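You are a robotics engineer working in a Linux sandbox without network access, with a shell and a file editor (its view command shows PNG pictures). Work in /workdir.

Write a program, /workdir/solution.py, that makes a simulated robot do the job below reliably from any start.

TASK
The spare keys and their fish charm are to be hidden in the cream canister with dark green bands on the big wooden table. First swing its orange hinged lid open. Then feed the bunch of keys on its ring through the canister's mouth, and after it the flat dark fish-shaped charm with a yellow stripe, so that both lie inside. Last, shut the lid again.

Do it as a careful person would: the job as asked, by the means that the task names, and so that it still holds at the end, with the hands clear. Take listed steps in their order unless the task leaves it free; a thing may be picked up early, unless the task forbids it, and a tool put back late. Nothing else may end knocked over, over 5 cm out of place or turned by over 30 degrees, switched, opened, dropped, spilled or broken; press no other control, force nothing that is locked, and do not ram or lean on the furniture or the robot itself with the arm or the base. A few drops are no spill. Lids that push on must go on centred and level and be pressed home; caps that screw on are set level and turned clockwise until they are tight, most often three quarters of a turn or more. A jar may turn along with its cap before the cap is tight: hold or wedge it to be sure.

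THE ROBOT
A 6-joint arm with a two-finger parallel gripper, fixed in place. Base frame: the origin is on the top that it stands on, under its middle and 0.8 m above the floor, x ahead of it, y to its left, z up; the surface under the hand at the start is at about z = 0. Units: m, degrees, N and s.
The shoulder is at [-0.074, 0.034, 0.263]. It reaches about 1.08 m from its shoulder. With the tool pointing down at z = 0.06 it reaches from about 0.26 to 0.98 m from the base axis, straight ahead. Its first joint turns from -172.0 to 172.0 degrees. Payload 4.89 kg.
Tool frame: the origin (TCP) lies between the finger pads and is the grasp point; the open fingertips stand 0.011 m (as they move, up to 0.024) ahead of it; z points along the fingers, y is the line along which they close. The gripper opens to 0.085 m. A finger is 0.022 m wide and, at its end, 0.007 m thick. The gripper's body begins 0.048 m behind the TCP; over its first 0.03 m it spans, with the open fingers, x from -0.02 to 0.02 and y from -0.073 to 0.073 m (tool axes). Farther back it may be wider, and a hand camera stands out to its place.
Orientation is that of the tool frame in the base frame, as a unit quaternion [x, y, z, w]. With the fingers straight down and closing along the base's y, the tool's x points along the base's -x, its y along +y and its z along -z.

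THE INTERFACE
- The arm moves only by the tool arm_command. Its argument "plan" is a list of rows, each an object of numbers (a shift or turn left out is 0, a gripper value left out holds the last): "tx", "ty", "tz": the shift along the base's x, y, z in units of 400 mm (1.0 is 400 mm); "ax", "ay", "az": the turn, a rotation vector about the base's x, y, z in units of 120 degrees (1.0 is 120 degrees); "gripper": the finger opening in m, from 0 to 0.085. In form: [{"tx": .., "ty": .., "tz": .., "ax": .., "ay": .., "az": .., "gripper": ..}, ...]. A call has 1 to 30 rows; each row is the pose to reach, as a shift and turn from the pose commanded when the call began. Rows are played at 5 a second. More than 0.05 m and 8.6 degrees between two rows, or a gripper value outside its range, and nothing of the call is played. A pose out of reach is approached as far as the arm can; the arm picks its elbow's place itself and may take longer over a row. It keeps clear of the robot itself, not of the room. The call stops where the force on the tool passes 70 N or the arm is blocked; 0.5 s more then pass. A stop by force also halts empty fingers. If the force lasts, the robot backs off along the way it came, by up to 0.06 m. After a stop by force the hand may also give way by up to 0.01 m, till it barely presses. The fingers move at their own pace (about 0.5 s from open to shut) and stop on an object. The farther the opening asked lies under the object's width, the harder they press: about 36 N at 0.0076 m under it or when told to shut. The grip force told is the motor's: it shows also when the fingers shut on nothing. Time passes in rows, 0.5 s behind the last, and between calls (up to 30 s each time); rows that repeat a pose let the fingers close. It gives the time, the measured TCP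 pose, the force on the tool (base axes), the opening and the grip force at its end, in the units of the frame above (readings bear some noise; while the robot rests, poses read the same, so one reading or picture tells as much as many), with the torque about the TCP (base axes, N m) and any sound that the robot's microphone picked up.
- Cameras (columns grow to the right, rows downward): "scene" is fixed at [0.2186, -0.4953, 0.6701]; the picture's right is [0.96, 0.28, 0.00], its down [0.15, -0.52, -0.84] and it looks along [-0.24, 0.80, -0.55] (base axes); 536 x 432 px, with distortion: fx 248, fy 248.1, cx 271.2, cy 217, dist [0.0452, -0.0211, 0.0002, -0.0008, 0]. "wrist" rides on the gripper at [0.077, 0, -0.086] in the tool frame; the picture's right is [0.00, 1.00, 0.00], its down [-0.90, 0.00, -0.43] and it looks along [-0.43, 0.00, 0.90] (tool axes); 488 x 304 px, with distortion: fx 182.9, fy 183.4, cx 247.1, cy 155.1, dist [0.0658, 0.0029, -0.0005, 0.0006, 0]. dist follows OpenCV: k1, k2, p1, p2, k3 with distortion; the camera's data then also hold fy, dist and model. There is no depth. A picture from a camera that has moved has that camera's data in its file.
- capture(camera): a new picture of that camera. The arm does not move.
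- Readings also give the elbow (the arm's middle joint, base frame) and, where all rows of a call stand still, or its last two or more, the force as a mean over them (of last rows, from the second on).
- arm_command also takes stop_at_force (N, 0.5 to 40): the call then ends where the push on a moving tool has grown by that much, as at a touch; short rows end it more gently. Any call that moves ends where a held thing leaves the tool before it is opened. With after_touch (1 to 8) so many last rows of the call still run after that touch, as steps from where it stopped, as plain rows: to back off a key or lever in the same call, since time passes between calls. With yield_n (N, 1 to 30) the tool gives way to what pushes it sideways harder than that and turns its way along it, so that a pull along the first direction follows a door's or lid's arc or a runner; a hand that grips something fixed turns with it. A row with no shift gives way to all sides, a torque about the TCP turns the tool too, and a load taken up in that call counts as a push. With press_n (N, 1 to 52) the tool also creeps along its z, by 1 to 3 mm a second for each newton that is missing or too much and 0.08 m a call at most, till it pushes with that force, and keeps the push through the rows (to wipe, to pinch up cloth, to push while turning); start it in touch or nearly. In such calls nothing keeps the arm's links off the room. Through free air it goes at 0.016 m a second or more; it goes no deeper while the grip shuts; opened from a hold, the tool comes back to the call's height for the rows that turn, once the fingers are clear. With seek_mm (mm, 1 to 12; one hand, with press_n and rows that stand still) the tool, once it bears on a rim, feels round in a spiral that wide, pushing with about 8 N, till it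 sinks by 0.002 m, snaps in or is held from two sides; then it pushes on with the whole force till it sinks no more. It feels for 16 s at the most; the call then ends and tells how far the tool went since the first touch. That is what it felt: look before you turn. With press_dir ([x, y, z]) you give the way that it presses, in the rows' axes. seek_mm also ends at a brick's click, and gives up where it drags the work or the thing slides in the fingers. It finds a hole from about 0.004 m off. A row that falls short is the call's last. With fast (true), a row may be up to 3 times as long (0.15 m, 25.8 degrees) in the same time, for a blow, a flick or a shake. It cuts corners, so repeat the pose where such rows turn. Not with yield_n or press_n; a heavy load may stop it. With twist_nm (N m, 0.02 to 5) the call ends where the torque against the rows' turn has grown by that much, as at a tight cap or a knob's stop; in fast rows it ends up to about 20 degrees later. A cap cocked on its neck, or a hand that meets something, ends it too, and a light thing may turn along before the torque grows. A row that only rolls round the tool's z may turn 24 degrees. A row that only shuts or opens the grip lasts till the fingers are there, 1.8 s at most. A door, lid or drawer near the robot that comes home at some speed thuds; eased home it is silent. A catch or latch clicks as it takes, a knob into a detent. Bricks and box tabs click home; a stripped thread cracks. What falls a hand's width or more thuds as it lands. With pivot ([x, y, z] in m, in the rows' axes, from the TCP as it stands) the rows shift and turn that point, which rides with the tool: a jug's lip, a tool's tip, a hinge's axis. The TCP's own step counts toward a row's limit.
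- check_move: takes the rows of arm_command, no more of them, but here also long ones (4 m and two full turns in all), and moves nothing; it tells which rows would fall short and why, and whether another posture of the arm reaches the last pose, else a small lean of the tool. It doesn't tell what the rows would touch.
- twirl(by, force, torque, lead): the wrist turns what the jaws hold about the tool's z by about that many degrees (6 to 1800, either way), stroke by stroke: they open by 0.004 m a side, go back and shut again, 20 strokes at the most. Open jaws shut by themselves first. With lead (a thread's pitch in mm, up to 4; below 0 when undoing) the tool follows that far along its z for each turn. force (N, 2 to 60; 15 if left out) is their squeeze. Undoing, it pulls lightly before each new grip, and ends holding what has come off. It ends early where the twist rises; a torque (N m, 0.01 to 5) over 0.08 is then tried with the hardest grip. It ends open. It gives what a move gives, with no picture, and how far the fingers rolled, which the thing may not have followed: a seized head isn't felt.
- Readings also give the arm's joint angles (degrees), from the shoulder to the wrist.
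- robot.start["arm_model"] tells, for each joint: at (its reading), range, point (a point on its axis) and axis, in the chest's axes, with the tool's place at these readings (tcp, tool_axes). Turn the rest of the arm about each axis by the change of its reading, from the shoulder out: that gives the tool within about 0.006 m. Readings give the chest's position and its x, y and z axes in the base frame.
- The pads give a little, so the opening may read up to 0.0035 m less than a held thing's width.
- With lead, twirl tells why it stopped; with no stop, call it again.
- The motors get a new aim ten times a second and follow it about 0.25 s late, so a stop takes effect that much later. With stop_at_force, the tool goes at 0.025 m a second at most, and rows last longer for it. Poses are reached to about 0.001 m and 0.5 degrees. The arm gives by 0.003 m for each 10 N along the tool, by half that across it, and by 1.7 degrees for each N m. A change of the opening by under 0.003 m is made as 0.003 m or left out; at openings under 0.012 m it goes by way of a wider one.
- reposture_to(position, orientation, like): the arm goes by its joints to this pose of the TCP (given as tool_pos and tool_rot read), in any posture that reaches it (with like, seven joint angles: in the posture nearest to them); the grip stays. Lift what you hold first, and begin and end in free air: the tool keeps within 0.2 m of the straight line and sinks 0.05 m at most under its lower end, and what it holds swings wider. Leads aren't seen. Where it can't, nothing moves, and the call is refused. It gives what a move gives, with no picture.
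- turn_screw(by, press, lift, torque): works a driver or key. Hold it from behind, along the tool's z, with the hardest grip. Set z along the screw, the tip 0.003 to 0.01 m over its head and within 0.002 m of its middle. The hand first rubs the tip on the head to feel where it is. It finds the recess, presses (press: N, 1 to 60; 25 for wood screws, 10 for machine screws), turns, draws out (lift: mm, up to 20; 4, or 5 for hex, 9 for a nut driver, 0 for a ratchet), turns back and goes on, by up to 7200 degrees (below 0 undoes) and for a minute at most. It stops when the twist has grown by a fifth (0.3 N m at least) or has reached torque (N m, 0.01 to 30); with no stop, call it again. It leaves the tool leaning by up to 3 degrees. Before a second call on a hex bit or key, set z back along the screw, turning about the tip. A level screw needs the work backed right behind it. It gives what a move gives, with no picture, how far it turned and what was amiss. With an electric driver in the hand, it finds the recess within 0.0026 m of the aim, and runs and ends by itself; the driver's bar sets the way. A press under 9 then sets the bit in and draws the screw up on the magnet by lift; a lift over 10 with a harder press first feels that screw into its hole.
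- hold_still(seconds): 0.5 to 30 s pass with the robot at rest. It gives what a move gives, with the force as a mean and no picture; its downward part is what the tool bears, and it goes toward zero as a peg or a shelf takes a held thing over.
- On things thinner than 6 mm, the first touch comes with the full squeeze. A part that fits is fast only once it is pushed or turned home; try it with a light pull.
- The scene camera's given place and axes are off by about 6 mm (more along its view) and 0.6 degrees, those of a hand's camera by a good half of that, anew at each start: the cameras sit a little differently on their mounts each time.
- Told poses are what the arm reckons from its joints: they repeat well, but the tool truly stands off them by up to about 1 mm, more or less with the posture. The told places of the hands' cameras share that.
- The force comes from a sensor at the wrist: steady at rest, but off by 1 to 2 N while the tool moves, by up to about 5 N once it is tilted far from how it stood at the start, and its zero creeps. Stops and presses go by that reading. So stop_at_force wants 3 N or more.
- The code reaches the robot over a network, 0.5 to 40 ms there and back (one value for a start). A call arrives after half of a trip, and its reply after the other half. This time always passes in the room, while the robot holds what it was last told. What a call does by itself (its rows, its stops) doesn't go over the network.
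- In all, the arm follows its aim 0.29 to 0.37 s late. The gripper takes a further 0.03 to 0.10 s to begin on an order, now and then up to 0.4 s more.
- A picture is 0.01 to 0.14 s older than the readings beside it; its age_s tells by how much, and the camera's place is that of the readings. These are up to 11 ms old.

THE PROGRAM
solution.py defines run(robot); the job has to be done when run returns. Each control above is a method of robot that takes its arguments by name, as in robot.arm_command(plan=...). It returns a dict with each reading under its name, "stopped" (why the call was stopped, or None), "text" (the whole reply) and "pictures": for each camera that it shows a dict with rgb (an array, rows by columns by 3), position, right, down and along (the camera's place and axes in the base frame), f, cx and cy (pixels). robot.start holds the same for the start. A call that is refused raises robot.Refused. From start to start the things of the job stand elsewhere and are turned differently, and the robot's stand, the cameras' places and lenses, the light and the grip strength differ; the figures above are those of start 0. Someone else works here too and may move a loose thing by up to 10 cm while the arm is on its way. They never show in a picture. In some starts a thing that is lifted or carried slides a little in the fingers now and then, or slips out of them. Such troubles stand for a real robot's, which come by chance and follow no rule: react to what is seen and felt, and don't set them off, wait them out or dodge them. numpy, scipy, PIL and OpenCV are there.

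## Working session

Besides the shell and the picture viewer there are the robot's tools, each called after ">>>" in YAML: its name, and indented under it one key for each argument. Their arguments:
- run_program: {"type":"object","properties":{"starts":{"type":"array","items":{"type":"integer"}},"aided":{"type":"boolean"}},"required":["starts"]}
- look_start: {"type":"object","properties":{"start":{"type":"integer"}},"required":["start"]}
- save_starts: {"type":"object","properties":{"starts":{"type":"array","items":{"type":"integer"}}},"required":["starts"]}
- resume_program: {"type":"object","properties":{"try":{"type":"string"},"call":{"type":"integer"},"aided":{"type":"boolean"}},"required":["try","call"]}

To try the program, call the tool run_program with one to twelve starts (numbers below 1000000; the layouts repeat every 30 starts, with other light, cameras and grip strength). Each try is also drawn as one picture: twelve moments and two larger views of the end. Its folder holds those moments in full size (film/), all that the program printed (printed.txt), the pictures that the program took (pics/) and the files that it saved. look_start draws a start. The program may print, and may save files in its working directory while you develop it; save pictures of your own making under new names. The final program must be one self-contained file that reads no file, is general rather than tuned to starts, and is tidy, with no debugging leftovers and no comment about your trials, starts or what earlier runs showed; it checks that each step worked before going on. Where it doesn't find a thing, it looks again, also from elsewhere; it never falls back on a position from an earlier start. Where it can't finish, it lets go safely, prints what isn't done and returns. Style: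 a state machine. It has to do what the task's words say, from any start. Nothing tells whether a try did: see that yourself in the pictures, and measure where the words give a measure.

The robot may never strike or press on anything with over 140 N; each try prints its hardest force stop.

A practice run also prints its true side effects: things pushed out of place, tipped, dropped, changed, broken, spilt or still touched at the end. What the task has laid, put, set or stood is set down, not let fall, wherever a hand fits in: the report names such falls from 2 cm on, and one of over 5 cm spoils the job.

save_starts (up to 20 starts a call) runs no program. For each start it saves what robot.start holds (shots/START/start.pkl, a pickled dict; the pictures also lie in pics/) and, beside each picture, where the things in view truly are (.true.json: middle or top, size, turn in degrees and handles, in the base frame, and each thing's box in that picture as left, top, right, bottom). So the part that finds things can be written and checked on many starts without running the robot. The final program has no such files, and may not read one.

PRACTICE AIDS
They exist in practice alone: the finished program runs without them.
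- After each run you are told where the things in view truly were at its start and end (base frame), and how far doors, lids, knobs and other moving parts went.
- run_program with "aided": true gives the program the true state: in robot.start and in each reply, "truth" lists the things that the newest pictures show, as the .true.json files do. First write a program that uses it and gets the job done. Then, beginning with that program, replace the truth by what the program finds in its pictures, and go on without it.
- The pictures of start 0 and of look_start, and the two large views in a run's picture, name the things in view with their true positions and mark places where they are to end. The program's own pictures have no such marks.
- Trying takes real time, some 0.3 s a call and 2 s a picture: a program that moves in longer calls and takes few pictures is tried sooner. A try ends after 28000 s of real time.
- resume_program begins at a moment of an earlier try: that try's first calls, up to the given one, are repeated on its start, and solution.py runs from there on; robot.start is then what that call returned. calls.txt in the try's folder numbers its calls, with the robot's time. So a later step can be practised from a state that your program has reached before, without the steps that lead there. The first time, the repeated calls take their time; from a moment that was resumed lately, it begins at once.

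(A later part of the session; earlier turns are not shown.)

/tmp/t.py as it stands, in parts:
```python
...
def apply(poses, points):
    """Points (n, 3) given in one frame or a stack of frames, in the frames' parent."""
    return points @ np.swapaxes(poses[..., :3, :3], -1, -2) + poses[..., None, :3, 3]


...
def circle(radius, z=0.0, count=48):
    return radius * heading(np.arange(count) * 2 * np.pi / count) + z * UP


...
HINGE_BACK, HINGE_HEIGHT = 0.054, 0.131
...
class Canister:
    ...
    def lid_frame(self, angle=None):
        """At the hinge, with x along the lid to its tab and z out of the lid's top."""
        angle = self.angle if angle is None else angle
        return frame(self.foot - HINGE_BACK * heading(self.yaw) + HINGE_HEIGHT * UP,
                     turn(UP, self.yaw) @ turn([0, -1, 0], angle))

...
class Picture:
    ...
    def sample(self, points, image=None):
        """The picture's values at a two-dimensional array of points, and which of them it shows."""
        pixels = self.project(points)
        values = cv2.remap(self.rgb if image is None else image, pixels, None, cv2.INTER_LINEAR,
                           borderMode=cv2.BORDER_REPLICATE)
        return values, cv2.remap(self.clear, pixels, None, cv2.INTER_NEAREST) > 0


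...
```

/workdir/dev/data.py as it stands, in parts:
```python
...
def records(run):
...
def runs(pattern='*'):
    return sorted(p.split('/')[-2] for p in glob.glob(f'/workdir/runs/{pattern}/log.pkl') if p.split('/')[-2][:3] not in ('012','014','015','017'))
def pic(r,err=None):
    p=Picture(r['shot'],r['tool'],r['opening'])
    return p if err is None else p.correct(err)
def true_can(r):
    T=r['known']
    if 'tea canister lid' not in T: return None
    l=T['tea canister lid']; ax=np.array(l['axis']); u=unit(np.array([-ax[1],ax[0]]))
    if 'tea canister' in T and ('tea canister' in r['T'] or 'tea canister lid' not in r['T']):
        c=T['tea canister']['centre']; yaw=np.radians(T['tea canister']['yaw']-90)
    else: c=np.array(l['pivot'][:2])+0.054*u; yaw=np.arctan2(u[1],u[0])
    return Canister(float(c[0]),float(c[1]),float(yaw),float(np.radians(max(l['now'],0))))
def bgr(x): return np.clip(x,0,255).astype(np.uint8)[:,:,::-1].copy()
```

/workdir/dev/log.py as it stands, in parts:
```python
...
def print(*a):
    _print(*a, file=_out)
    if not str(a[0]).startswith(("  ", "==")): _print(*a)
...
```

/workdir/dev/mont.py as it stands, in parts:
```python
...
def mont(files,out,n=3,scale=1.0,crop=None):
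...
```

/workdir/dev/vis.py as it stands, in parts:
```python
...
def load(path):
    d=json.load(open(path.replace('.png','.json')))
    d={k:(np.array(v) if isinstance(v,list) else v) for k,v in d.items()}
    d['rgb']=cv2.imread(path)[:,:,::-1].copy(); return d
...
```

```bash
cd /workdir && cat src/70_job.py
```

```text
# ------------------------------------------------------------------------------------- the job

class State(Enum):
    FIND_CANISTER = auto()
    MEASURE_CANISTER = auto()
    FIND_THING = auto()
    LIFT_LID = auto()
    PUSH_LID_OPEN = auto()
    CHECK_LID = auto()
    PICK = auto()
    SET_ASIDE = auto()
    FEED = auto()
    CHECK_INSIDE = auto()
    SHUT_LID = auto()
    DONE = auto()


MOST_VISITS = 6            # of any one state
AWKWARD = 2.4               # the cost from which a grasp is worth making room for
TAB_SWING, SHUT_ENOUGH = 60 * DEG, 2.5 * DEG
RELEASE = 0.009             # how much the fingers open to let go


@dataclass(frozen=True, eq=False)
class Held:
    thing: Lying            # as it lay when it was pinched
    pose: np.ndarray        # of the tool at that moment
    width: float

    @property
    def points(self):
        return apply(np.linalg.inv(self.pose) @ self.thing.pose, self.thing.shape.outline)


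class Job:
    """Each state does one step and notes what came of it; `decide` picks the next from these notes."""

    def __init__(self, robot):
        self.arm = Arm(robot)
        self.planner = Planner(robot.start)
        shots = robot.start["pictures"]
        self.start_pictures = [Picture(shots["wrist"], self.arm.pose, self.arm.opening), Picture(shots["scene"])]
        self.pictures = []
        self.outdated = 0           # so many of them were taken before something moved
        self.bearings = []          # along which the canister is still to be looked for
        self.mount_error = np.zeros(3)
        self.can = None
        self.measured = False
        self.lid_checked = True
        self.waiting = [KEYS, FISH]
        self.lying = {}
        self.target = None
        self.held = None
        self.let_go = False
        self.set_aside_count = Counter()
        self.bad_spots = []
        self.missed = Counter()
        self.visits = Counter()

    def run(self):
        state = State.FIND_CANISTER
        while state is not State.DONE and self.visits[state] < MOST_VISITS:
            self.visits[state] += 1
            try:
                getattr(self, state.name.lower())()
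            except Setback as setback:
                print(f"{state.name}: {setback}")
            state = self.decide()
        self.finish(state)

    def decide(self):
        if self.can is None:
            return State.FIND_CANISTER
        if not self.measured:
            return State.MEASURE_CANISTER
        if self.held is not None:
            feedable = self.can.angle > OPEN_ENOUGH and self.held.thing.shape is self.waiting[0]
            return State.FEED if feedable else State.SET_ASIDE
        if not self.lid_checked:
            return State.CHECK_LID
        if self.let_go:
            return State.CHECK_INSIDE
        if not self.waiting:
            return State.DONE if self.can.angle < SHUT_ENOUGH else State.SHUT_LID
        lid_open = self.can.angle > OPEN_ENOUGH
        for self.target in self.waiting[:1] if self.can.angle > SHUT_ENOUGH else self.waiting:
            if self.target not in self.lying:
                return State.FIND_THING
            if self.can.angle < SHUT_ENOUGH and self.gains_by_shut_lid(AWKWARD):
                return State.PICK
        if not lid_open:
            return State.LIFT_LID if self.can.angle < 35 * DEG else State.PUSH_LID_OPEN
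        return State.SHUT_LID if self.gains_by_shut_lid(np.inf) else State.PICK

    def gains_by_shut_lid(self, limit):
        """Whether the open lid makes the target's grasp cost `limit` or more, and the shut lid does not."""
        def cost(angle):
            grasps = self.planner.grasps(self.lying[self.target], replace(self.can, angle=angle))
            return grasps[0].cost if grasps else np.inf

        when_open = cost(max(self.can.angle, WIDE_OPEN))
        return when_open >= limit and self.set_aside_count[self.target] < 3 and cost(0.0) < when_open - 1.5

    # ---- moving and looking

    def travel(self, goal, opening=None):
        held = None if self.held is None else self.held.points
        width = self.arm.opening if opening is None else opening
        route = self.planner.route(self.arm.aim, goal, self.can, width, held, 0.04 if held is None else 0.025)
        if route is None:
            raise Setback("no free way to the next place")
        self.arm.follow(np.concatenate([route[1:], [goal, goal]]), opening)

    def look(self):
        self.pictures.append(self.arm.photograph().correct(self.mount_error))
        return self.pictures[-1]

    def look_at(self, spot, height, points=None, roll=None):
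        self.travel(self.planner.view(spot, height, self.can, self.arm.pose, points, roll))
        return self.look()

    def bearing(self, point):
        x, y = point[:2] - self.planner.linkage.hub[:2]
        return np.arctan2(y, x)

    # ---- the canister

    def find_canister(self):
        here = self.bearing(self.arm.pose[:3, 3])
        hints = [self.bearing(can.foot) for can in map(spot_canister, self.start_pictures) if can]
        self.start_pictures = []
        if hints:
            self.bearings.insert(0, hints[0])
        elif not self.bearings:
            self.bearings = sorted(np.arange(-105, 126, 33) * DEG, key=lambda bearing: abs(bearing - here))
        self.travel(self.planner.lookout(self.bearings.pop(0)), WIDE)
        self.can = spot_canister(self.look())

    def measure_canister(self):
        """Look at the shut lid from two opposite sides, which also shows how the camera sits."""
        can, self.can = self.can, None
        top = can.foot + LID_TOP * UP
        roll = np.copysign(np.pi / 2, self.planner.linkage.postures(self.arm.pose)[ROLL])
        self.can = can
        pictures = [self.look_at(top, 0.18, top + circle(0.06, count=12), side * roll) for side in (1, -1)]
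        found = measure_shut_canister(pictures, can)
        if found is None:
            self.can = None
            raise Setback("that was not the canister")
        self.can, self.mount_error = found
        self.measured = True
        for picture in self.pictures:
            picture.correct(self.mount_error)

    def check_lid(self):
        top = self.can.foot + RIM_HEIGHT * UP
        tab = apply(self.can.lid_frame(), np.array([[TAB_END, 0, 0], [HINGE_BACK, LID_RADIUS, 0], [HINGE_BACK, -LID_RADIUS, 0]]))
        points = np.concatenate([top + circle(0.055, count=8), tab])
        picture = self.look_at(top + 0.02 * heading(self.can.yaw), 0.17 if self.can.angle < 20 * DEG else 0.22, points)
        self.update_canister(picture)
        self.lid_checked = True

    def update_canister(self, picture):
        """Fit the canister anew; tell whether it stands as it was thought to."""
        seen = fit_canister(picture, self.can)
        if seen is None:
            self.lid_checked = False
            raise Setback("the canister is not where it was")
        same = np.linalg.norm(seen.foot - self.can.foot) < 0.002 and abs(seen.angle - self.can.angle) < 4 * DEG
        self.can = seen
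        return same

    def lift_lid(self):
        before, swing, after = self.planner.lid_lift(self.can, TAB_SWING)
        self.travel(before, 0.04)
        if not self.update_canister(self.look()):
            return
        self.lid_checked = False
        try:
            if self.arm.go(swing[0], 0.005, touch=TOUCH_FORCE):
                raise Setback("a finger met the lid")
            self.arm.set_fingers(TAB_WIDTH - 0.003)
            if abs(self.arm.opening - TAB_WIDTH) > 0.002:
                raise Setback("the fingers missed the tab")
            self.arm.follow(swing[1:])
            self.can = replace(self.can, angle=TAB_SWING)
            self.lid_checked = abs(self.arm.opening - TAB_WIDTH) < 0.002
        finally:
            self.arm.set_fingers(0.04)
            self.arm.go(shifted(self.arm.pose, -0.045 * self.arm.pose[:3, 2]))

    def push_lid_open(self):
        path = self.planner.lid_push(self.can, WIDE_OPEN)
        self.travel(path[0], 0.0)
        self.lid_checked = False
        self.can = replace(self.can, angle=WIDE_OPEN)
        try:
            self.arm.go(path[1])
            self.arm.follow(path[2:], touch=6.0)
        finally:
            self.arm.go(shifted(self.arm.pose, 0.03 * heading(self.can.yaw) + 0.01 * UP))

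    def shut_lid(self):
        path = self.planner.lid_push(self.can, 6 * DEG)
        self.travel(path[0], 0.0)
        self.lid_checked = False
        self.can = replace(self.can, angle=0.0)
        try:
            self.arm.go(path[1])
            if not self.arm.follow(path[2:], touch=8.0):
                self.arm.go(shifted(self.arm.pose, -0.016 * UP), 0.001, touch=5.0)
        finally:
            self.arm.rise(0.03)

    # ---- the keys and the fish

    def find_thing(self):
        """Search the pictures at hand, then the table round the canister."""
        outward = heading(self.bearing(self.can.foot))
        spots = [self.can.foot + ahead * outward + aside * np.cross(UP, outward) for ahead, aside in SURVEY]
        fresh = (self.look_at(spot, 0.32, spot + circle(0.12, count=8)) for spot in spots)
        for picture in itertools.chain(self.pictures[self.outdated:][::-1], fresh):
            thing = find(self.target, picture, self.can, self.can.foot, 0.5)
            if thing:
                self.lying[self.target] = thing
                return
        self.outdated = len(self.pictures)
        raise Setback(f"the {self.target.name} cannot be found")

    def locate(self, picture, radius):
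        """The target as this picture shows it, near where it was last seen."""
        last = self.lying.pop(self.target)
        thing = find(self.target, picture, self.can, last.pose[:3, 3], radius)
        if thing is None:
            self.outdated = len(self.pictures) - 1
            raise Setback(f"the {self.target.name} is not where it was")
        self.lying[self.target] = thing
        return thing

    def pick(self):
        thing = self.lying[self.target]
        spot = thing.pose[:3, 3]
        grasps = self.planner.grasps(thing, self.can)
        roll = self.planner.linkage.postures(grasps[0].pose)[ROLL] if grasps else None
        thing = self.locate(self.look_at(spot, 0.22, spot + circle(0.05, count=8), roll), 0.13)
        grasps = self.planner.grasps(thing, self.can)
        if not grasps:
            raise Setback(f"there is no room to take the {self.target.name}")
        grasp = min(grasps, key=lambda grasp: grasp.cost + 0.4 * self.missed[grasp.grip])
        self.travel(shifted(grasp.pose, HOVER * UP), grasp.grip.opening)
        seen = self.locate(self.look(), 0.13)
        grasp = self.planner.grasp(seen, self.can, grasp.grip, grasp.tilt)
        if grasp is None or np.hypot(seen.x - thing.x, seen.y - thing.y) > 0.012 or abs(wrap(seen.yaw - thing.yaw)) > 15 * DEG:
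            raise Setback(f"the {self.target.name} has moved")
        self.pinch(seen, grasp)

    def pinch(self, thing, grasp):
        """Feel for the table with the open fingers, shut them just above it and lift."""
        grip = grasp.grip
        growth = (tip_length(grip.width) - tip_length(grip.opening)) * np.cos(grasp.tilt)
        on_table = shifted(grasp.pose, -growth * UP)
        self.arm.go(shifted(on_table, 0.035 * UP))
        self.missed[grip] += 1
        try:
            touched = (self.arm.go(shifted(on_table, 0.009 * UP), 0.004, touch=TOUCH_FORCE)
                       or self.arm.go(shifted(on_table, -0.005 * UP), 0.001, touch=TOUCH_FORCE))
            high = self.arm.pose[2, 3] - on_table[2, 3]
            if not touched or high > 0.0028:
                raise Setback("the fingers did not come down on the table")
            self.arm.go(shifted(grasp.pose, (high + 0.0006) * UP))
            self.arm.set_fingers(0.0)
            if not grip.width - 0.004 < self.arm.opening < grip.opening - 0.002:
                raise Setback(f"the fingers missed the {thing.shape.name}")
        except Setback:
            self.arm.go(shifted(self.arm.pose, 0.002 * UP), opening=grip.opening)
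            self.arm.rise(HOVER)
            raise
        self.missed[grip] -= 1
        self.held = Held(thing, self.arm.pose, self.arm.opening)
        self.outdated = len(self.pictures)
        with self.carrying():
            self.arm.go(shifted(self.arm.pose, HOVER * UP), 0.01)

    @contextmanager
    def carrying(self):
        """Notice it when the held thing leaves the fingers."""
        try:
            yield
        finally:
            if self.held is not None and self.arm.opening < 0.004:
                shape, self.held = self.held.thing.shape, None
                self.lying.pop(shape, None)
                self.outdated = len(self.pictures)
                self.lid_checked = False
                self.let_go = self.can.angle > OPEN_ENOUGH and shape is self.waiting[0]
                print(f"The {shape.name} slipped out of the fingers.")

    def set_aside(self):
        """Lay the held thing on bare table where the open lid will not be in the way."""
        held = self.held
        with self.carrying():
            thing, pose = self.free_place(held)
            self.travel(shifted(pose, HOVER * UP))
            touched = (self.arm.go(shifted(pose, 0.007 * UP), 0.005, touch=TOUCH_FORCE)
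                       or self.arm.go(shifted(pose, -0.006 * UP), 0.001, touch=TOUCH_FORCE))
            if not touched or self.arm.pose[2, 3] > pose[2, 3] + 0.005:
                self.bad_spots.append(thing.pose[:3, 3])
                self.arm.go(shifted(pose, HOVER * UP))
                raise Setback("the table is not free there")
            self.held = None
        self.lying[thing.shape] = thing
        self.set_aside_count[thing.shape] += 1
        self.outdated = len(self.pictures)
        self.arm.set_fingers(min(held.width + RELEASE, WIDE))
        self.arm.rise(HOVER)

    def free_place(self, held):
        """How the held thing could lie nearby and be easy to take, and the tool's pose to lay it so."""
        lay = held.thing.pose[:3, 3]
        open_can = replace(self.can, angle=WIDE_OPEN)
        outward = heading(self.bearing(self.can.foot))
        fresh = (self.look_at(self.can.foot + ahead * outward + aside * np.cross(UP, outward), 0.32) for ahead, aside in SURVEY[:5])
        for picture in itertools.chain(self.pictures[::-1], fresh):
            spots = [spot for spot in bare_table(picture, self.can, 0.06) if np.linalg.norm(spot - self.can.foot) > 0.15
                     and all(np.linalg.norm(spot - bad) > 0.06 for bad in self.bad_spots)]
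            for spot in sorted(spots, key=lambda spot: np.linalg.norm(spot - lay) + 0.5 * spot @ outward)[:24:3]:
                thing = replace(held.thing, x=spot[0], y=spot[1])
                pose = shifted(held.pose, thing.pose[:3, 3] - lay)
                if self.planner.room_along(line(shifted(pose, HOVER * UP), pose, 0.02), self.can, held.width + RELEASE) > 2 * MARGIN:
                    grasps = self.planner.grasps(thing, open_can)
                    if grasps and grasps[0].cost < AWKWARD / 2:
                        return thing, pose
        raise Setback("there is no free place on the table")

    def feed(self):
        held = self.held
        opening = held.width + RELEASE
        over = None
        with self.carrying():
            for _ in range(3):
                over, deep = self.planner.feeding(self.can, held.points, opening, over)
                self.travel(over)
                if self.update_canister(self.look()):
                    break
            else:
                raise Setback("the canister does not stand still")
            over, deep = self.planner.feeding(self.can, held.points, opening, over)
            self.arm.go(over)
            self.arm.go(deep, 0.004, touch=3.0)
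            if apply(self.arm.pose, held.points)[:, 2].mean() > RIM_HEIGHT - 0.012:
                self.arm.go(over)
                raise Setback(f"the {held.thing.shape.name} caught on the rim")
            self.held = None
        self.lying.pop(held.thing.shape)
        self.let_go = True
        self.arm.set_fingers(opening)
        self.arm.go(over)

    def check_inside(self):
        shape = self.waiting[0]
        floor = self.can.foot + FLOOR_HEIGHT * UP
        picture = self.look_at(self.can.foot + RIM_HEIGHT * UP, 0.17)
        self.let_go = False
        if lies_inside(shape, picture, self.can):
            self.waiting.pop(0)

    def finish(self, state):
        if state is not State.DONE:
            print("Not done:", state.name)
        self.arm.rise(0.03)


SURVEY = [(-0.2, 0), (0.16, 0), (-0.36, 0), (0, -0.16), (0, 0.16), (-0.22, -0.18), (-0.22, 0.18), (0.25, -0.12), (0.25, 0.12)]


def run(robot):
    Job(robot).run()
```

```bash
cd /workdir && cat dev/log.py dev/truth.py dev/brief.py dev/data.py dev/mont.py; ls runs 2>/dev/null | head -80; ls
```

```text
# ================= DEV: logging
import pickle, time as _time
np.set_printoptions(precision=4, suppress=True, linewidth=200)
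_out = open("log.txt", "w", buffering=1)
_print = print
def print(*a):
    _print(*a, file=_out)
    if not str(a[0]).startswith(("  ", "==")): _print(*a)
_LOG = {"pics": [], "state": None, "truth": {}, "n": 0}
def _truth_of(reply):
    T = {}
    for t in reply.get("truth") or []:
        T.setdefault(t["name"], t)
    return T
_photo = Arm.photograph
def _photograph(self):
    reply = self.robot.capture(camera="wrist"); _LOG["n"] += 1
    p = Picture(reply["pictures"]["wrist"], self.pose, self.opening)
    p.truth = _truth_of(reply); _LOG["truth"].update(p.truth)
    _LOG["pics"].append(dict(n=_LOG["n"], shot={k: (np.array(v) if k == "rgb" else v) for k, v in p.shot.items()}, target=_LOG.get("target"), held=_LOG.get("held"), state=_LOG["state"], tool=self.pose, opening=self.opening, truth=reply.get("truth"), known=dict(_LOG["truth"])))
    with open("log.pkl", "ab") as f: pickle.dump(_LOG["pics"].pop(), f)
    print("   pic", _LOG["n"], "eye", p.eye, " ".join("%s %s %s/%s" % (k[-4:], t["centre"], t.get("yaw", t.get("now")), t.get("tilt")) for k, t in sorted(p.truth.items()) if k in ("tea canister", "tea canister lid", "bunch of keys", "fish magnet")))
    return p
Arm.photograph = _photograph
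def _command(self, rows, **options):
    before = self.aim
    try:
        reply = self.note(self.robot.arm_command(plan=rows, **options)); _LOG["n"] += 1
    except self.robot.Refused as refusal:
        print("REFUSED", refusal)
        raise Setback(f"a move was refused: {refusal}") from None
    aim = before[:3, 3] + 0.4 * np.array([rows[-1].get(k, 0) for k in ("tx", "ty", "tz")])
    snd = [l for l in reply["text"].split("\n") if "sound" in l or "heard" in l]
    print("   %3d t%.1f rows %d" % (_LOG["n"], reply["t"], len(rows)), options or "", "p", self.pose[:3, 3], "err", np.round(1000 * (self.pose[:3, 3] - aim), 1), "F", reply["contact_force"], "op", reply["opening"], (reply["stopped"] or "")[:50], snd or "")
    if not reply["stopped"] and np.linalg.norm(self.pose[:3, 3] - aim) > 0.004: print("   SHORT", reply["text"][:330].replace("\n", " "), reply["joint angles"])
    for k, t in _truth_of(reply).items():
        if k in ("tea canister", "bunch of keys", "fish magnet"):
            old = _LOG.setdefault("live", {}).get(k); _LOG["live"][k] = t
            if old and t["foot_top_z"][0] < 0.002 and old["foot_top_z"][0] < 0.002 and np.linalg.norm(np.subtract(t["centre"], old["centre"])) > 0.004:
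                print("MOVED call", _LOG["n"], "t %.0f" % reply["t"], _LOG["state"], k, old["centre"][:2], old["yaw"], "->", t["centre"][:2], t["yaw"], "tool", before[:3, 3].round(2), self.pose[:3, 3].round(2))
    return reply["stopped"]
Arm.command = _command
def _wrap(name):
    f = getattr(Job, name)
    def g(self):
        _LOG["state"] = name; _LOG["target"] = self.target.name if self.target else None; _LOG["held"] = self.held.thing.shape.name if self.held else None
        print("==", name, self.target.name if self.target else "", self.can and "can %.4f %.4f yaw %.1f lid %.1f" % (self.can.x, self.can.y, self.can.yaw / DEG, self.can.angle / DEG), "cpu %.1f" % _time.process_time())
        return f(self)
    setattr(Job, name, g)
for _s in State:
    if hasattr(Job, _s.name.lower()): _wrap(_s.name.lower())
_init = Job.__init__
def _init2(self, robot):
    _init(self, robot)
    for p in self.start_pictures: p.truth = _truth_of(robot.start)
    _LOG["truth"].update(_truth_of(robot.start))
Job.__init__ = _init2


# ================= DEV: truth in place of sight
def _can(picture):
    T = dict(_LOG["truth"]); T.update(picture.truth)
    l = T["tea canister lid"]; ax = np.array(l["axis"]); u = np.array([-ax[1], ax[0]]); u /= np.linalg.norm(u)
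    if "tea canister" in T:
        c = T["tea canister"]["centre"]; yaw = np.radians(T["tea canister"]["yaw"] - 90)
    else:
        c = np.array(l["pivot"][:2]) + 0.054 * u; yaw = np.arctan2(u[1], u[0])
    return Canister(float(c[0]), float(c[1]), float(yaw), float(np.radians(max(l["now"], 0))))
def spot_canister(picture):
    return _can(picture) if "tea canister lid" in picture.truth else None
def measure_shut_canister(pictures, can):
    return _can(pictures[-1]), np.zeros(3)
def fit_canister(picture, can):
    return _can(picture)
_NAMES = {"keys": "bunch of keys", "fish": "fish magnet"}
def find(shape, picture, can, around, radius):
    t = picture.truth.get(_NAMES[shape.name])
    if t is None or np.linalg.norm(np.array(t["centre"][:2]) - around[:2]) > radius or np.hypot(t["centre"][0] - can.x, t["centre"][1] - can.y) < 0.05:
        return None
    return Lying(shape, t["centre"][0], t["centre"][1], np.radians(t["yaw"]))
def lies_inside(shape, picture, can):
    t = picture.truth.get(_NAMES[shape.name])
    return t is None or np.hypot(t["centre"][0] - can.x, t["centre"][1] - can.y) < 0.05
import sys,re
for run in sys.argv[1:]:
    print('##',run); last=None
    for l in open(f'/workdir/runs/{run}/log.txt'):
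        l=l.rstrip()
        if l.startswith('=='): print(l[:75])
        elif 'pic' in l[:7]:
            m=re.search(r'ster (\[.*?\] \S+)',l)
            if m and m.group(1)!=last: last=m.group(1); print('     pic',l.split()[1],'canister',last)
        elif not l.startswith('  '): print('!!',l[:100])
import sys,glob,pickle,os,numpy as np,cv2
sys.path[:0]=['/tmp','/workdir/dev']
import t
from t import *
from mont import mont
np.set_printoptions(precision=4,suppress=True,linewidth=200)
NAMES={'keys':'bunch of keys','fish':'fish magnet'}
def records(run):
    out=[]
    with open(f'/workdir/runs/{run}/log.pkl','rb') as f:
        while True:
            try: r=pickle.load(f)
            except EOFError: break
            r['run']=run; r['T']={}
            for x in r['truth'] or []: r['T'].setdefault(x['name'],x)
            out.append(r)
    return out
def runs(pattern='*'):
    return sorted(p.split('/')[-2] for p in glob.glob(f'/workdir/runs/{pattern}/log.pkl') if p.split('/')[-2][:3] not in ('012','014','015','017'))
def pic(r,err=None):
    p=Picture(r['shot'],r['tool'],r['opening'])
    return p if err is None else p.correct(err)
def true_can(r):
    T=r['known']
    if 'tea canister lid' not in T: return None
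    l=T['tea canister lid']; ax=np.array(l['axis']); u=unit(np.array([-ax[1],ax[0]]))
    if 'tea canister' in T and ('tea canister' in r['T'] or 'tea canister lid' not in r['T']):
        c=T['tea canister']['centre']; yaw=np.radians(T['tea canister']['yaw']-90)
    else: c=np.array(l['pivot'][:2])+0.054*u; yaw=np.arctan2(u[1],u[0])
    return Canister(float(c[0]),float(c[1]),float(yaw),float(np.radians(max(l['now'],0))))
def bgr(x): return np.clip(x,0,255).astype(np.uint8)[:,:,::-1].copy()
import sys, cv2, numpy as np
def mont(files,out,n=3,scale=1.0,crop=None):
    ims=[]
    for f in files:
        im=cv2.imread(f) if isinstance(f,str) else f
        if crop: im=im[crop[1]:crop[3],crop[0]:crop[2]]
        im=cv2.resize(im,None,fx=scale,fy=scale,interpolation=cv2.INTER_CUBIC)
        if isinstance(f,str): cv2.putText(im,f.split('/')[-1][:9],(3,14),0,0.5,(0,255,0),1)
        ims.append(im)
    H=max(i.shape[0] for i in ims); W=max(i.shape[1] for i in ims)
    ims=[cv2.copyMakeBorder(i,0,H-i.shape[0],0,W-i.shape[1],0) for i in ims]
    while len(ims)%n: ims.append(np.zeros_like(ims[0]))
    cv2.imwrite(out,np.vstack([np.hstack(ims[i:i+n]) for i in range(0,len(ims),n)]))
if __name__=='__main__':
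    mont(sys.argv[4:],sys.argv[1],int(sys.argv[2]),float(sys.argv[3]))
002_start1
004_start20
005_start20
006_start20
007_start20
008_start20
009_start20
010_start10
011_start20
012_start0
013_start0
014_start0
015_start0
016_start1
016_start16
016_start2
016_start20
016_start27
016_start5
017_start27
018_start10
018_start11
018_start12
018_start13
018_start14
018_start16
018_start3
018_start4
018_start6
018_start7
018_start8
018_start9
__pycache__
dev
pics
runs
shots
solution.py
src
start0
survey.py
```

View /workdir/start0/pics/000_scene.png

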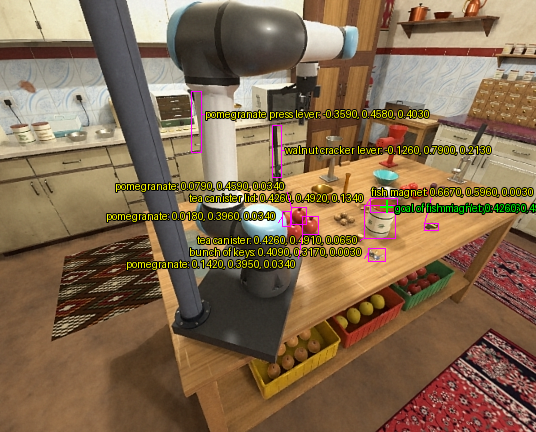

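```bash
cd /workdir && cat > /tmp/a.py <<'E'
import sys; sys.path.insert(0,'/workdir/dev')
from data import *
ims=[]
for run in ['018_start16','016_start27','018_start13','018_start7']:
    R=records(run)
    print(run,[(r['n'],r['state'][:9]) for r in R])
    for r in R:
        if r['state'] in('find_canister','measure_canister'):
            im=bgr(r['shot']['rgb']); cv2.putText(im,run+' %d'%r['n'],(3,14),0,0.5,(0,255,0),1); ims.append(im)
mont(ims,'/workdir/pics/m.png',3,1.0)
E
python3 /tmp/a.py
```

```text
018_start16 [(2, 'find_cani'), (4, 'measure_c'), (7, 'measure_c'), (10, 'lift_lid'), (23, 'check_lid'), (26, 'pick'), (28, 'pick'), (36, 'feed'), (42, 'check_ins'), (44, 'pick'), (47, 'pick'), (56, 'feed'), (62, 'check_ins'), (71, 'check_lid')]
016_start27 [(2, 'find_cani'), (4, 'measure_c'), (7, 'measure_c'), (10, 'lift_lid'), (24, 'check_lid'), (27, 'pick'), (29, 'pick'), (37, 'feed'), (43, 'check_ins'), (46, 'pick'), (49, 'pick'), (57, 'pick'), (61, 'pick'), (70, 'pick'), (73, 'pick'), (81, 'pick'), (85, 'pick'), (94, 'pick'), (97, 'pick'), (105, 'pick'), (109, 'pick'), (118, 'pick'), (121, 'pick'), (129, 'feed'), (131, 'feed'), (138, 'check_ins'), (147, 'check_lid')]
018_start13 [(2, 'find_cani'), (4, 'measure_c'), (7, 'measure_c'), (9, 'lift_lid'), (22, 'check_lid'), (25, 'pick'), (27, 'pick'), (36, 'feed'), (42, 'check_ins'), (44, 'pick'), (46, 'pick'), (55, 'feed'), (61, 'check_ins'), (69, 'check_lid')]
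018_start7 [(2, 'find_cani'), (4, 'measure_c'), (7, 'measure_c'), (10, 'lift_lid'), (23, 'check_lid'), (26, 'pick'), (28, 'pick'), (37, 'feed'), (43, 'check_ins'), (45, 'pick'), (47, 'pick'), (56, 'feed'), (62, 'check_ins'), (70, 'check_lid')]
```

View /workdir/pics/m.png

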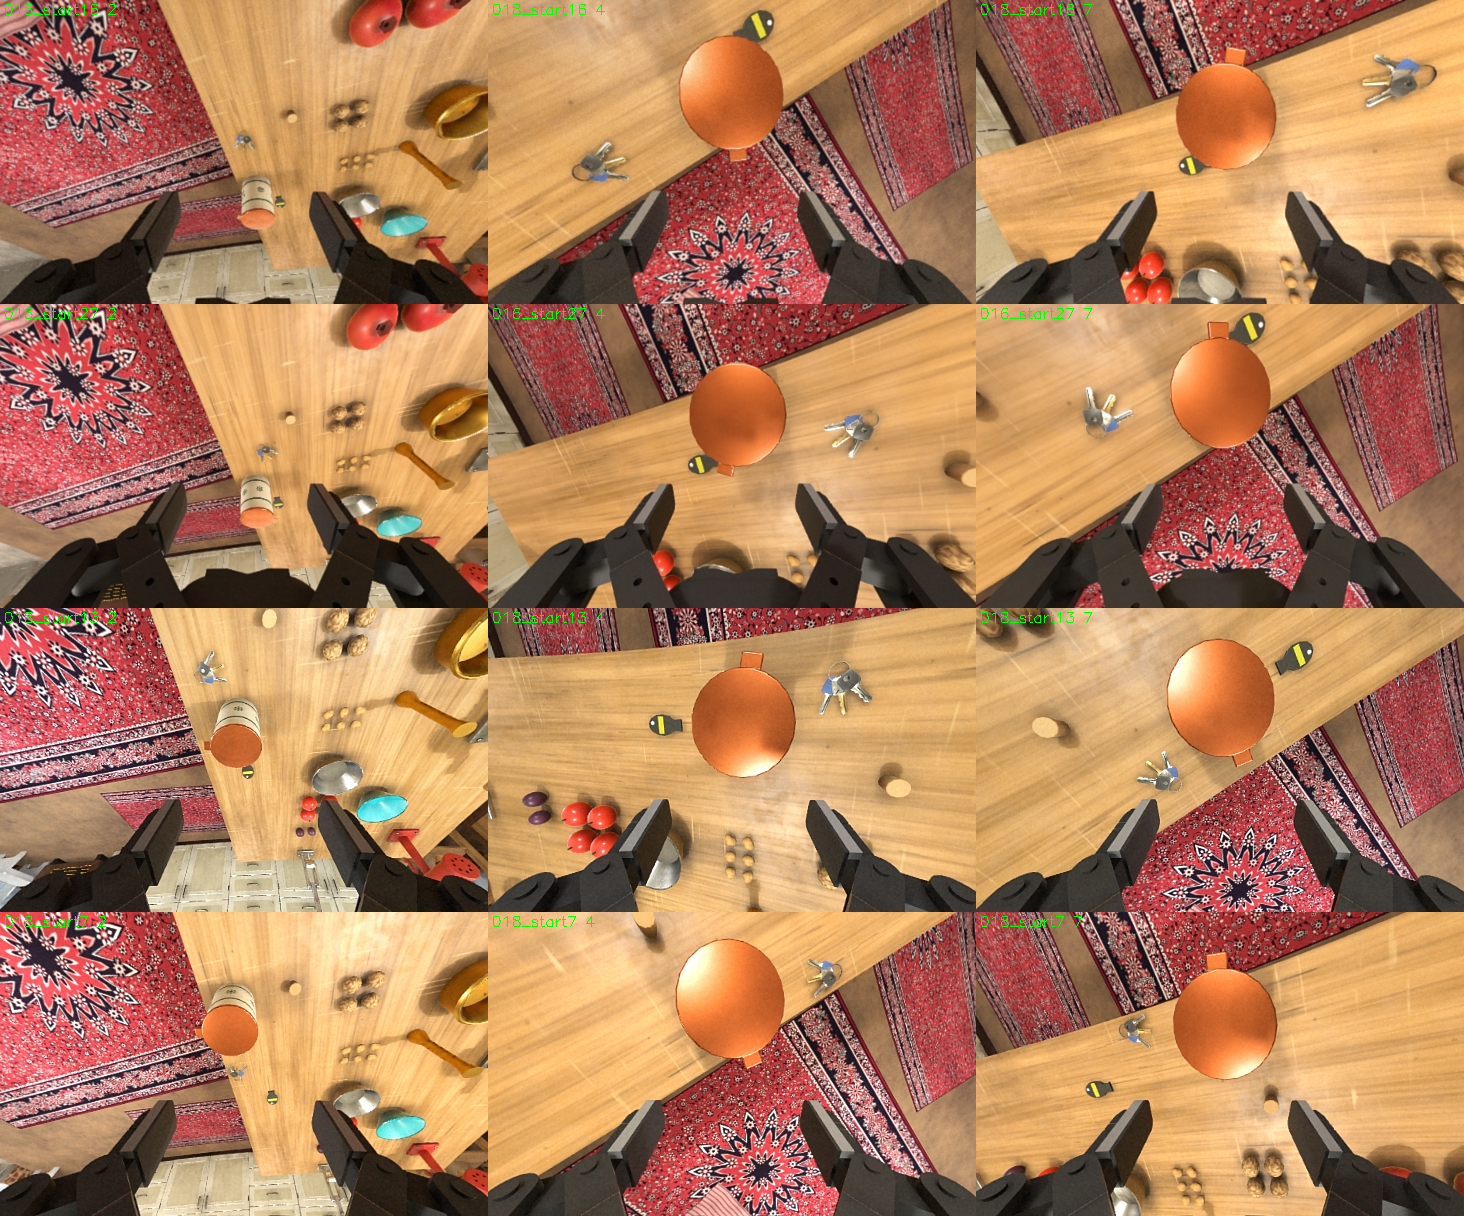

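```bash
cd /workdir && cat > /tmp/a.py <<'E'
import sys; sys.path.insert(0,'/workdir/dev')
from data import *
ims=[]
for run in ['018_start7','018_start13']:
    R=records(run)
    for r in R[2:]:
        im=bgr(r['shot']['rgb']); cv2.putText(im,run+' %d %s'%(r['n'],r['state']),(3,14),0,0.5,(0,255,0),1); ims.append(im)
mont(ims,'/workdir/pics/m.png',4,1.0)
E
python3 /tmp/a.py
```

```text
(no output)
```

View /workdir/pics/m.png

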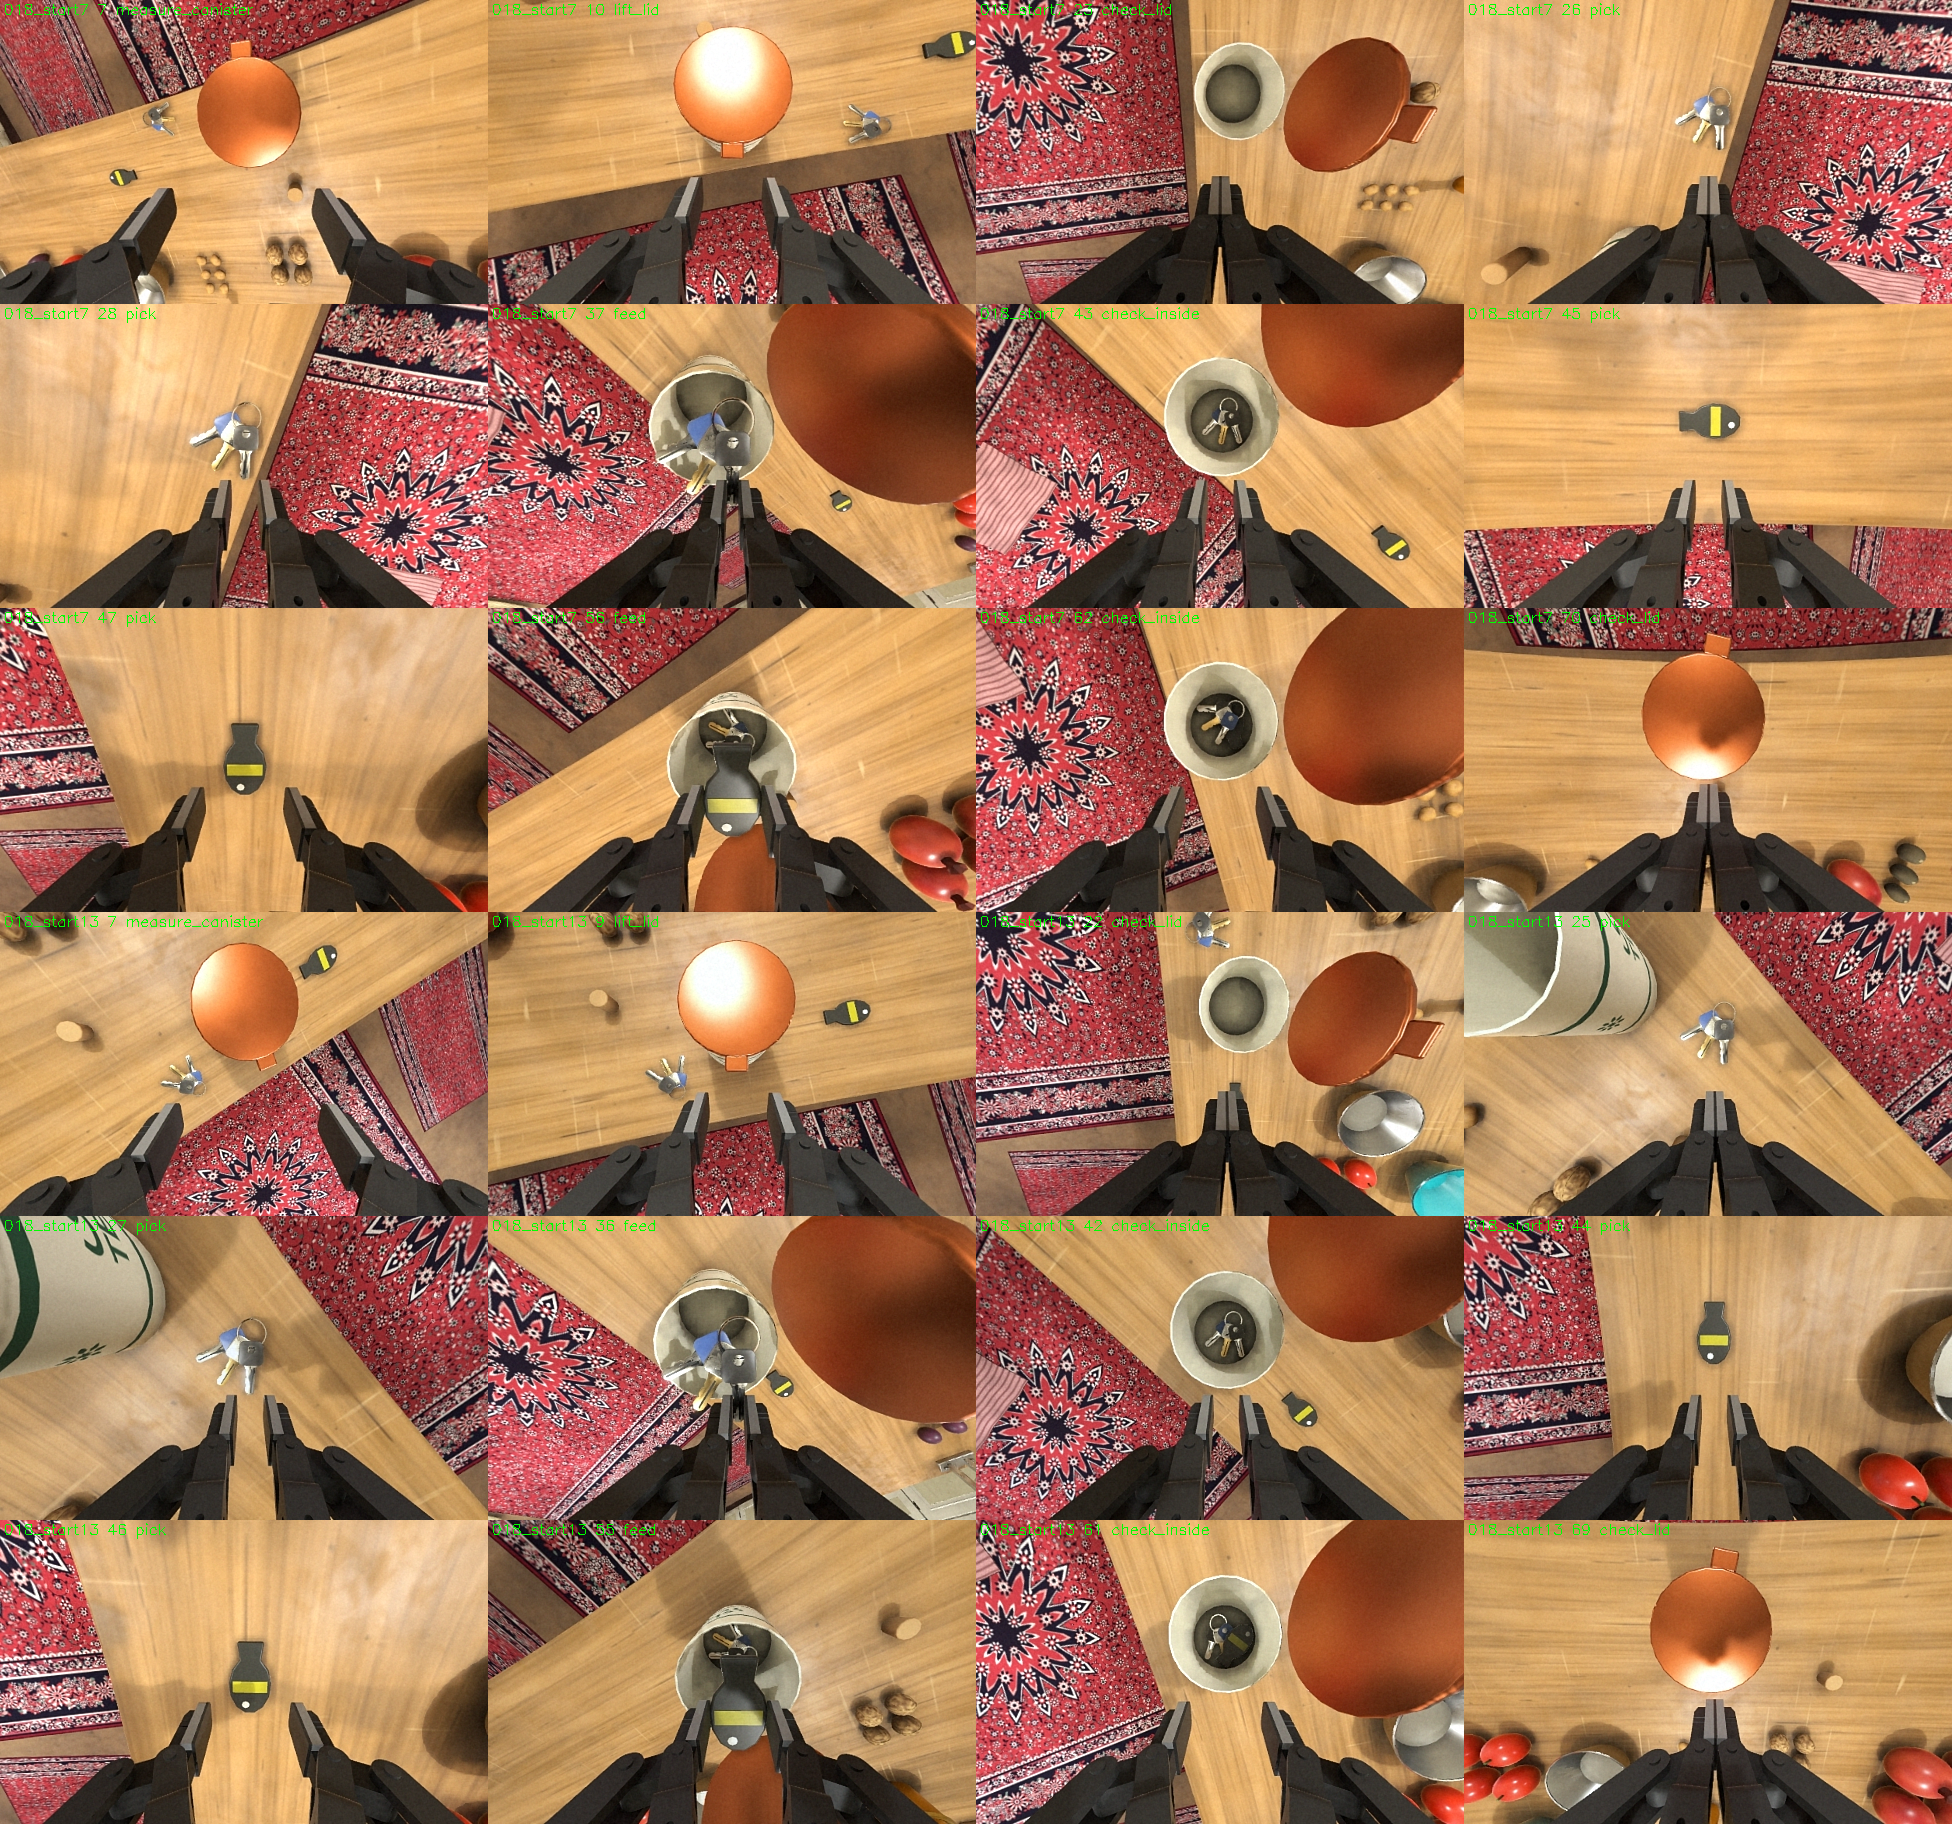

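```bash
cd /workdir && cat > /tmp/a.py <<'E'
import sys; sys.path.insert(0,'/workdir/dev')
from data import *
import pickle
cal=pickle.load(open('/workdir/dev/cal.pkl','rb'))
for run in runs():
    R=records(run); L=[];W=[];C=[];L2=[]
    for r in R:
        can=true_can(r)
        if r['state'] not in('measure_canister','check_lid','check_inside'): continue
        p=pic(r)
        pts=np.concatenate([circle(q,0.003)+[HINGE_BACK,0,0] for q in (0.03,0.04)])
        v,s=p.sample(apply(can.lid_frame(),pts)[None]); (L if can.angle<0.5 else L2).append(v[s])
        rgb=p.rgb[p.clear>0]; r_,g,b=(rgb+1).T
        w=(g/r_>0.62)&(g/r_<0.92)&(b/g>0.45)&(b/g<0.8); W.append(np.median(rgb[w],0))
        if can.angle>1.5 and r['state']=='check_inside':
            v,s=p.sample((can.foot+circle(0.047,0.1))[None]); C.append(v[s])
    def st(X):
        X=np.concatenate(X); X=X[X[:,0]<250]; h=(X[:,1]-X[:,2])/(X[:,0]-X[:,2]+1e-3); s=1-X[:,2]/X[:,0]
        return 'h %.2f %.2f %.2f s %.2f %.2f %.2f'%(*np.percentile(h,[5,50,95]),*np.percentile(s,[5,50,95]))
    W=np.array(W); w=np.median(W,0)
    print(run[2:],'wood',w.round(),'h %.2f s %.2f'%((w[1]-w[2])/(w[0]-w[2]),1-w[2]/w[0]),'| lid',st(L),'| under',st(L2),'| cream',st(C)[-16:])
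E
python3 /tmp/a.py
```

```text
6_start1 wood [236. 180. 114.] h 0.54 s 0.51 | lid h 0.33 0.34 0.36 s 0.75 0.77 0.80 | under h 0.24 0.31 0.34 s 0.75 0.80 0.85 | cream s 0.20 0.23 0.29
6_start16 wood [218. 164.  99.] h 0.55 s 0.55 | lid h 0.33 0.35 0.37 s 0.75 0.79 0.81 | under h 0.23 0.32 0.36 s 0.63 0.81 0.87 | cream s 0.23 0.28 0.35
6_start2 wood [182. 140.  88.] h 0.55 s 0.52 | lid h 0.34 0.35 0.41 s 0.65 0.78 0.81 | under h 0.32 0.33 0.35 s 0.83 0.87 0.91 | cream s 0.21 0.26 0.34
6_start20 wood [196. 146.  90.] h 0.53 s 0.54 | lid h 0.33 0.34 0.43 s 0.59 0.79 0.82 | under h 0.31 0.32 0.34 s 0.84 0.90 0.95 | cream s 0.24 0.32 0.36
6_start27 wood [216. 162. 100.] h 0.53 s 0.54 | lid h 0.33 0.34 0.36 s 0.75 0.78 0.81 | under h 0.29 0.32 0.34 s 0.78 0.86 0.95 | cream s 0.25 0.33 0.37
6_start5 wood [188. 142.  86.] h 0.56 s 0.55 | lid h 0.33 0.35 0.43 s 0.58 0.78 0.82 | under h 0.29 0.32 0.35 s 0.80 0.90 0.96 | cream s 0.23 0.27 0.35
8_start10 wood [179. 129.  79.] h 0.50 s 0.56 | lid h 0.32 0.33 0.37 s 0.75 0.81 0.83 | under h 0.27 0.32 0.43 s 0.64 0.86 0.93 | cream s 0.26 0.36 0.40
8_start11 wood [200. 152.  95.] h 0.54 s 0.52 | lid h 0.33 0.34 0.38 s 0.71 0.78 0.80 | under h 0.24 0.32 0.34 s 0.78 0.82 0.88 | cream s 0.18 0.20 0.29
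8_start12 wood [188. 142.  86.] h 0.55 s 0.54 | lid h 0.34 0.35 0.37 s 0.75 0.79 0.82 | under h 0.32 0.34 0.35 s 0.84 0.90 0.94 | cream s 0.22 0.28 0.35
8_start13 wood [215. 169. 109.] h 0.57 s 0.49 | lid h 0.34 0.35 0.37 s 0.73 0.76 0.79 | under h 0.26 0.31 0.35 s 0.74 0.80 0.84 | cream s 0.16 0.18 0.28
8_start14 wood [182. 133.  84.] h 0.51 s 0.54 | lid h 0.32 0.33 0.40 s 0.60 0.79 0.82 | under h 0.25 0.31 0.33 s 0.79 0.83 0.90 | cream s 0.23 0.26 0.35
8_start16 wood [234. 175. 104.] h 0.54 s 0.55 | lid h 0.33 0.35 0.38 s 0.74 0.78 0.81 | under h 0.23 0.32 0.36 s 0.78 0.81 0.86 | cream s 0.23 0.31 0.35
8_start3 wood [202. 148.  90.] h 0.51 s 0.55 | lid h 0.32 0.34 0.36 s 0.75 0.79 0.82 | under h 0.29 0.31 0.33 s 0.81 0.85 0.96 | cream s 0.24 0.28 0.36
8_start4 wood [208. 158.  97.] h 0.55 s 0.53 | lid h 0.33 0.35 0.37 s 0.74 0.78 0.81 | under h 0.22 0.32 0.34 s 0.77 0.82 0.87 | cream s 0.21 0.23 0.32
8_start6 wood [193. 148.  91.] h 0.55 s 0.53 | lid h 0.34 0.35 0.38 s 0.73 0.79 0.81 | under h 0.27 0.31 0.35 s 0.76 0.82 0.87 | cream s 0.20 0.24 0.35
8_start7 wood [227. 172. 107.] h 0.54 s 0.53 | lid h 0.33 0.35 0.37 s 0.75 0.78 0.80 | under h 0.24 0.31 0.35 s 0.76 0.81 0.85 | cream s 0.21 0.23 0.32
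8_start8 wood [208. 155.  94.] h 0.54 s 0.54 | lid h 0.33 0.34 0.36 s 0.76 0.78 0.80 | under h 0.28 0.32 0.34 s 0.81 0.90 0.96 | cream s 0.21 0.26 0.34
8_start9 wood [190. 150.  96.] h 0.59 s 0.50 | lid h 0.35 0.36 0.47 s 0.41 0.76 0.79 | under h 0.33 0.34 0.36 s 0.78 0.82 0.93 | cream s 0.14 0.19 0.27
```

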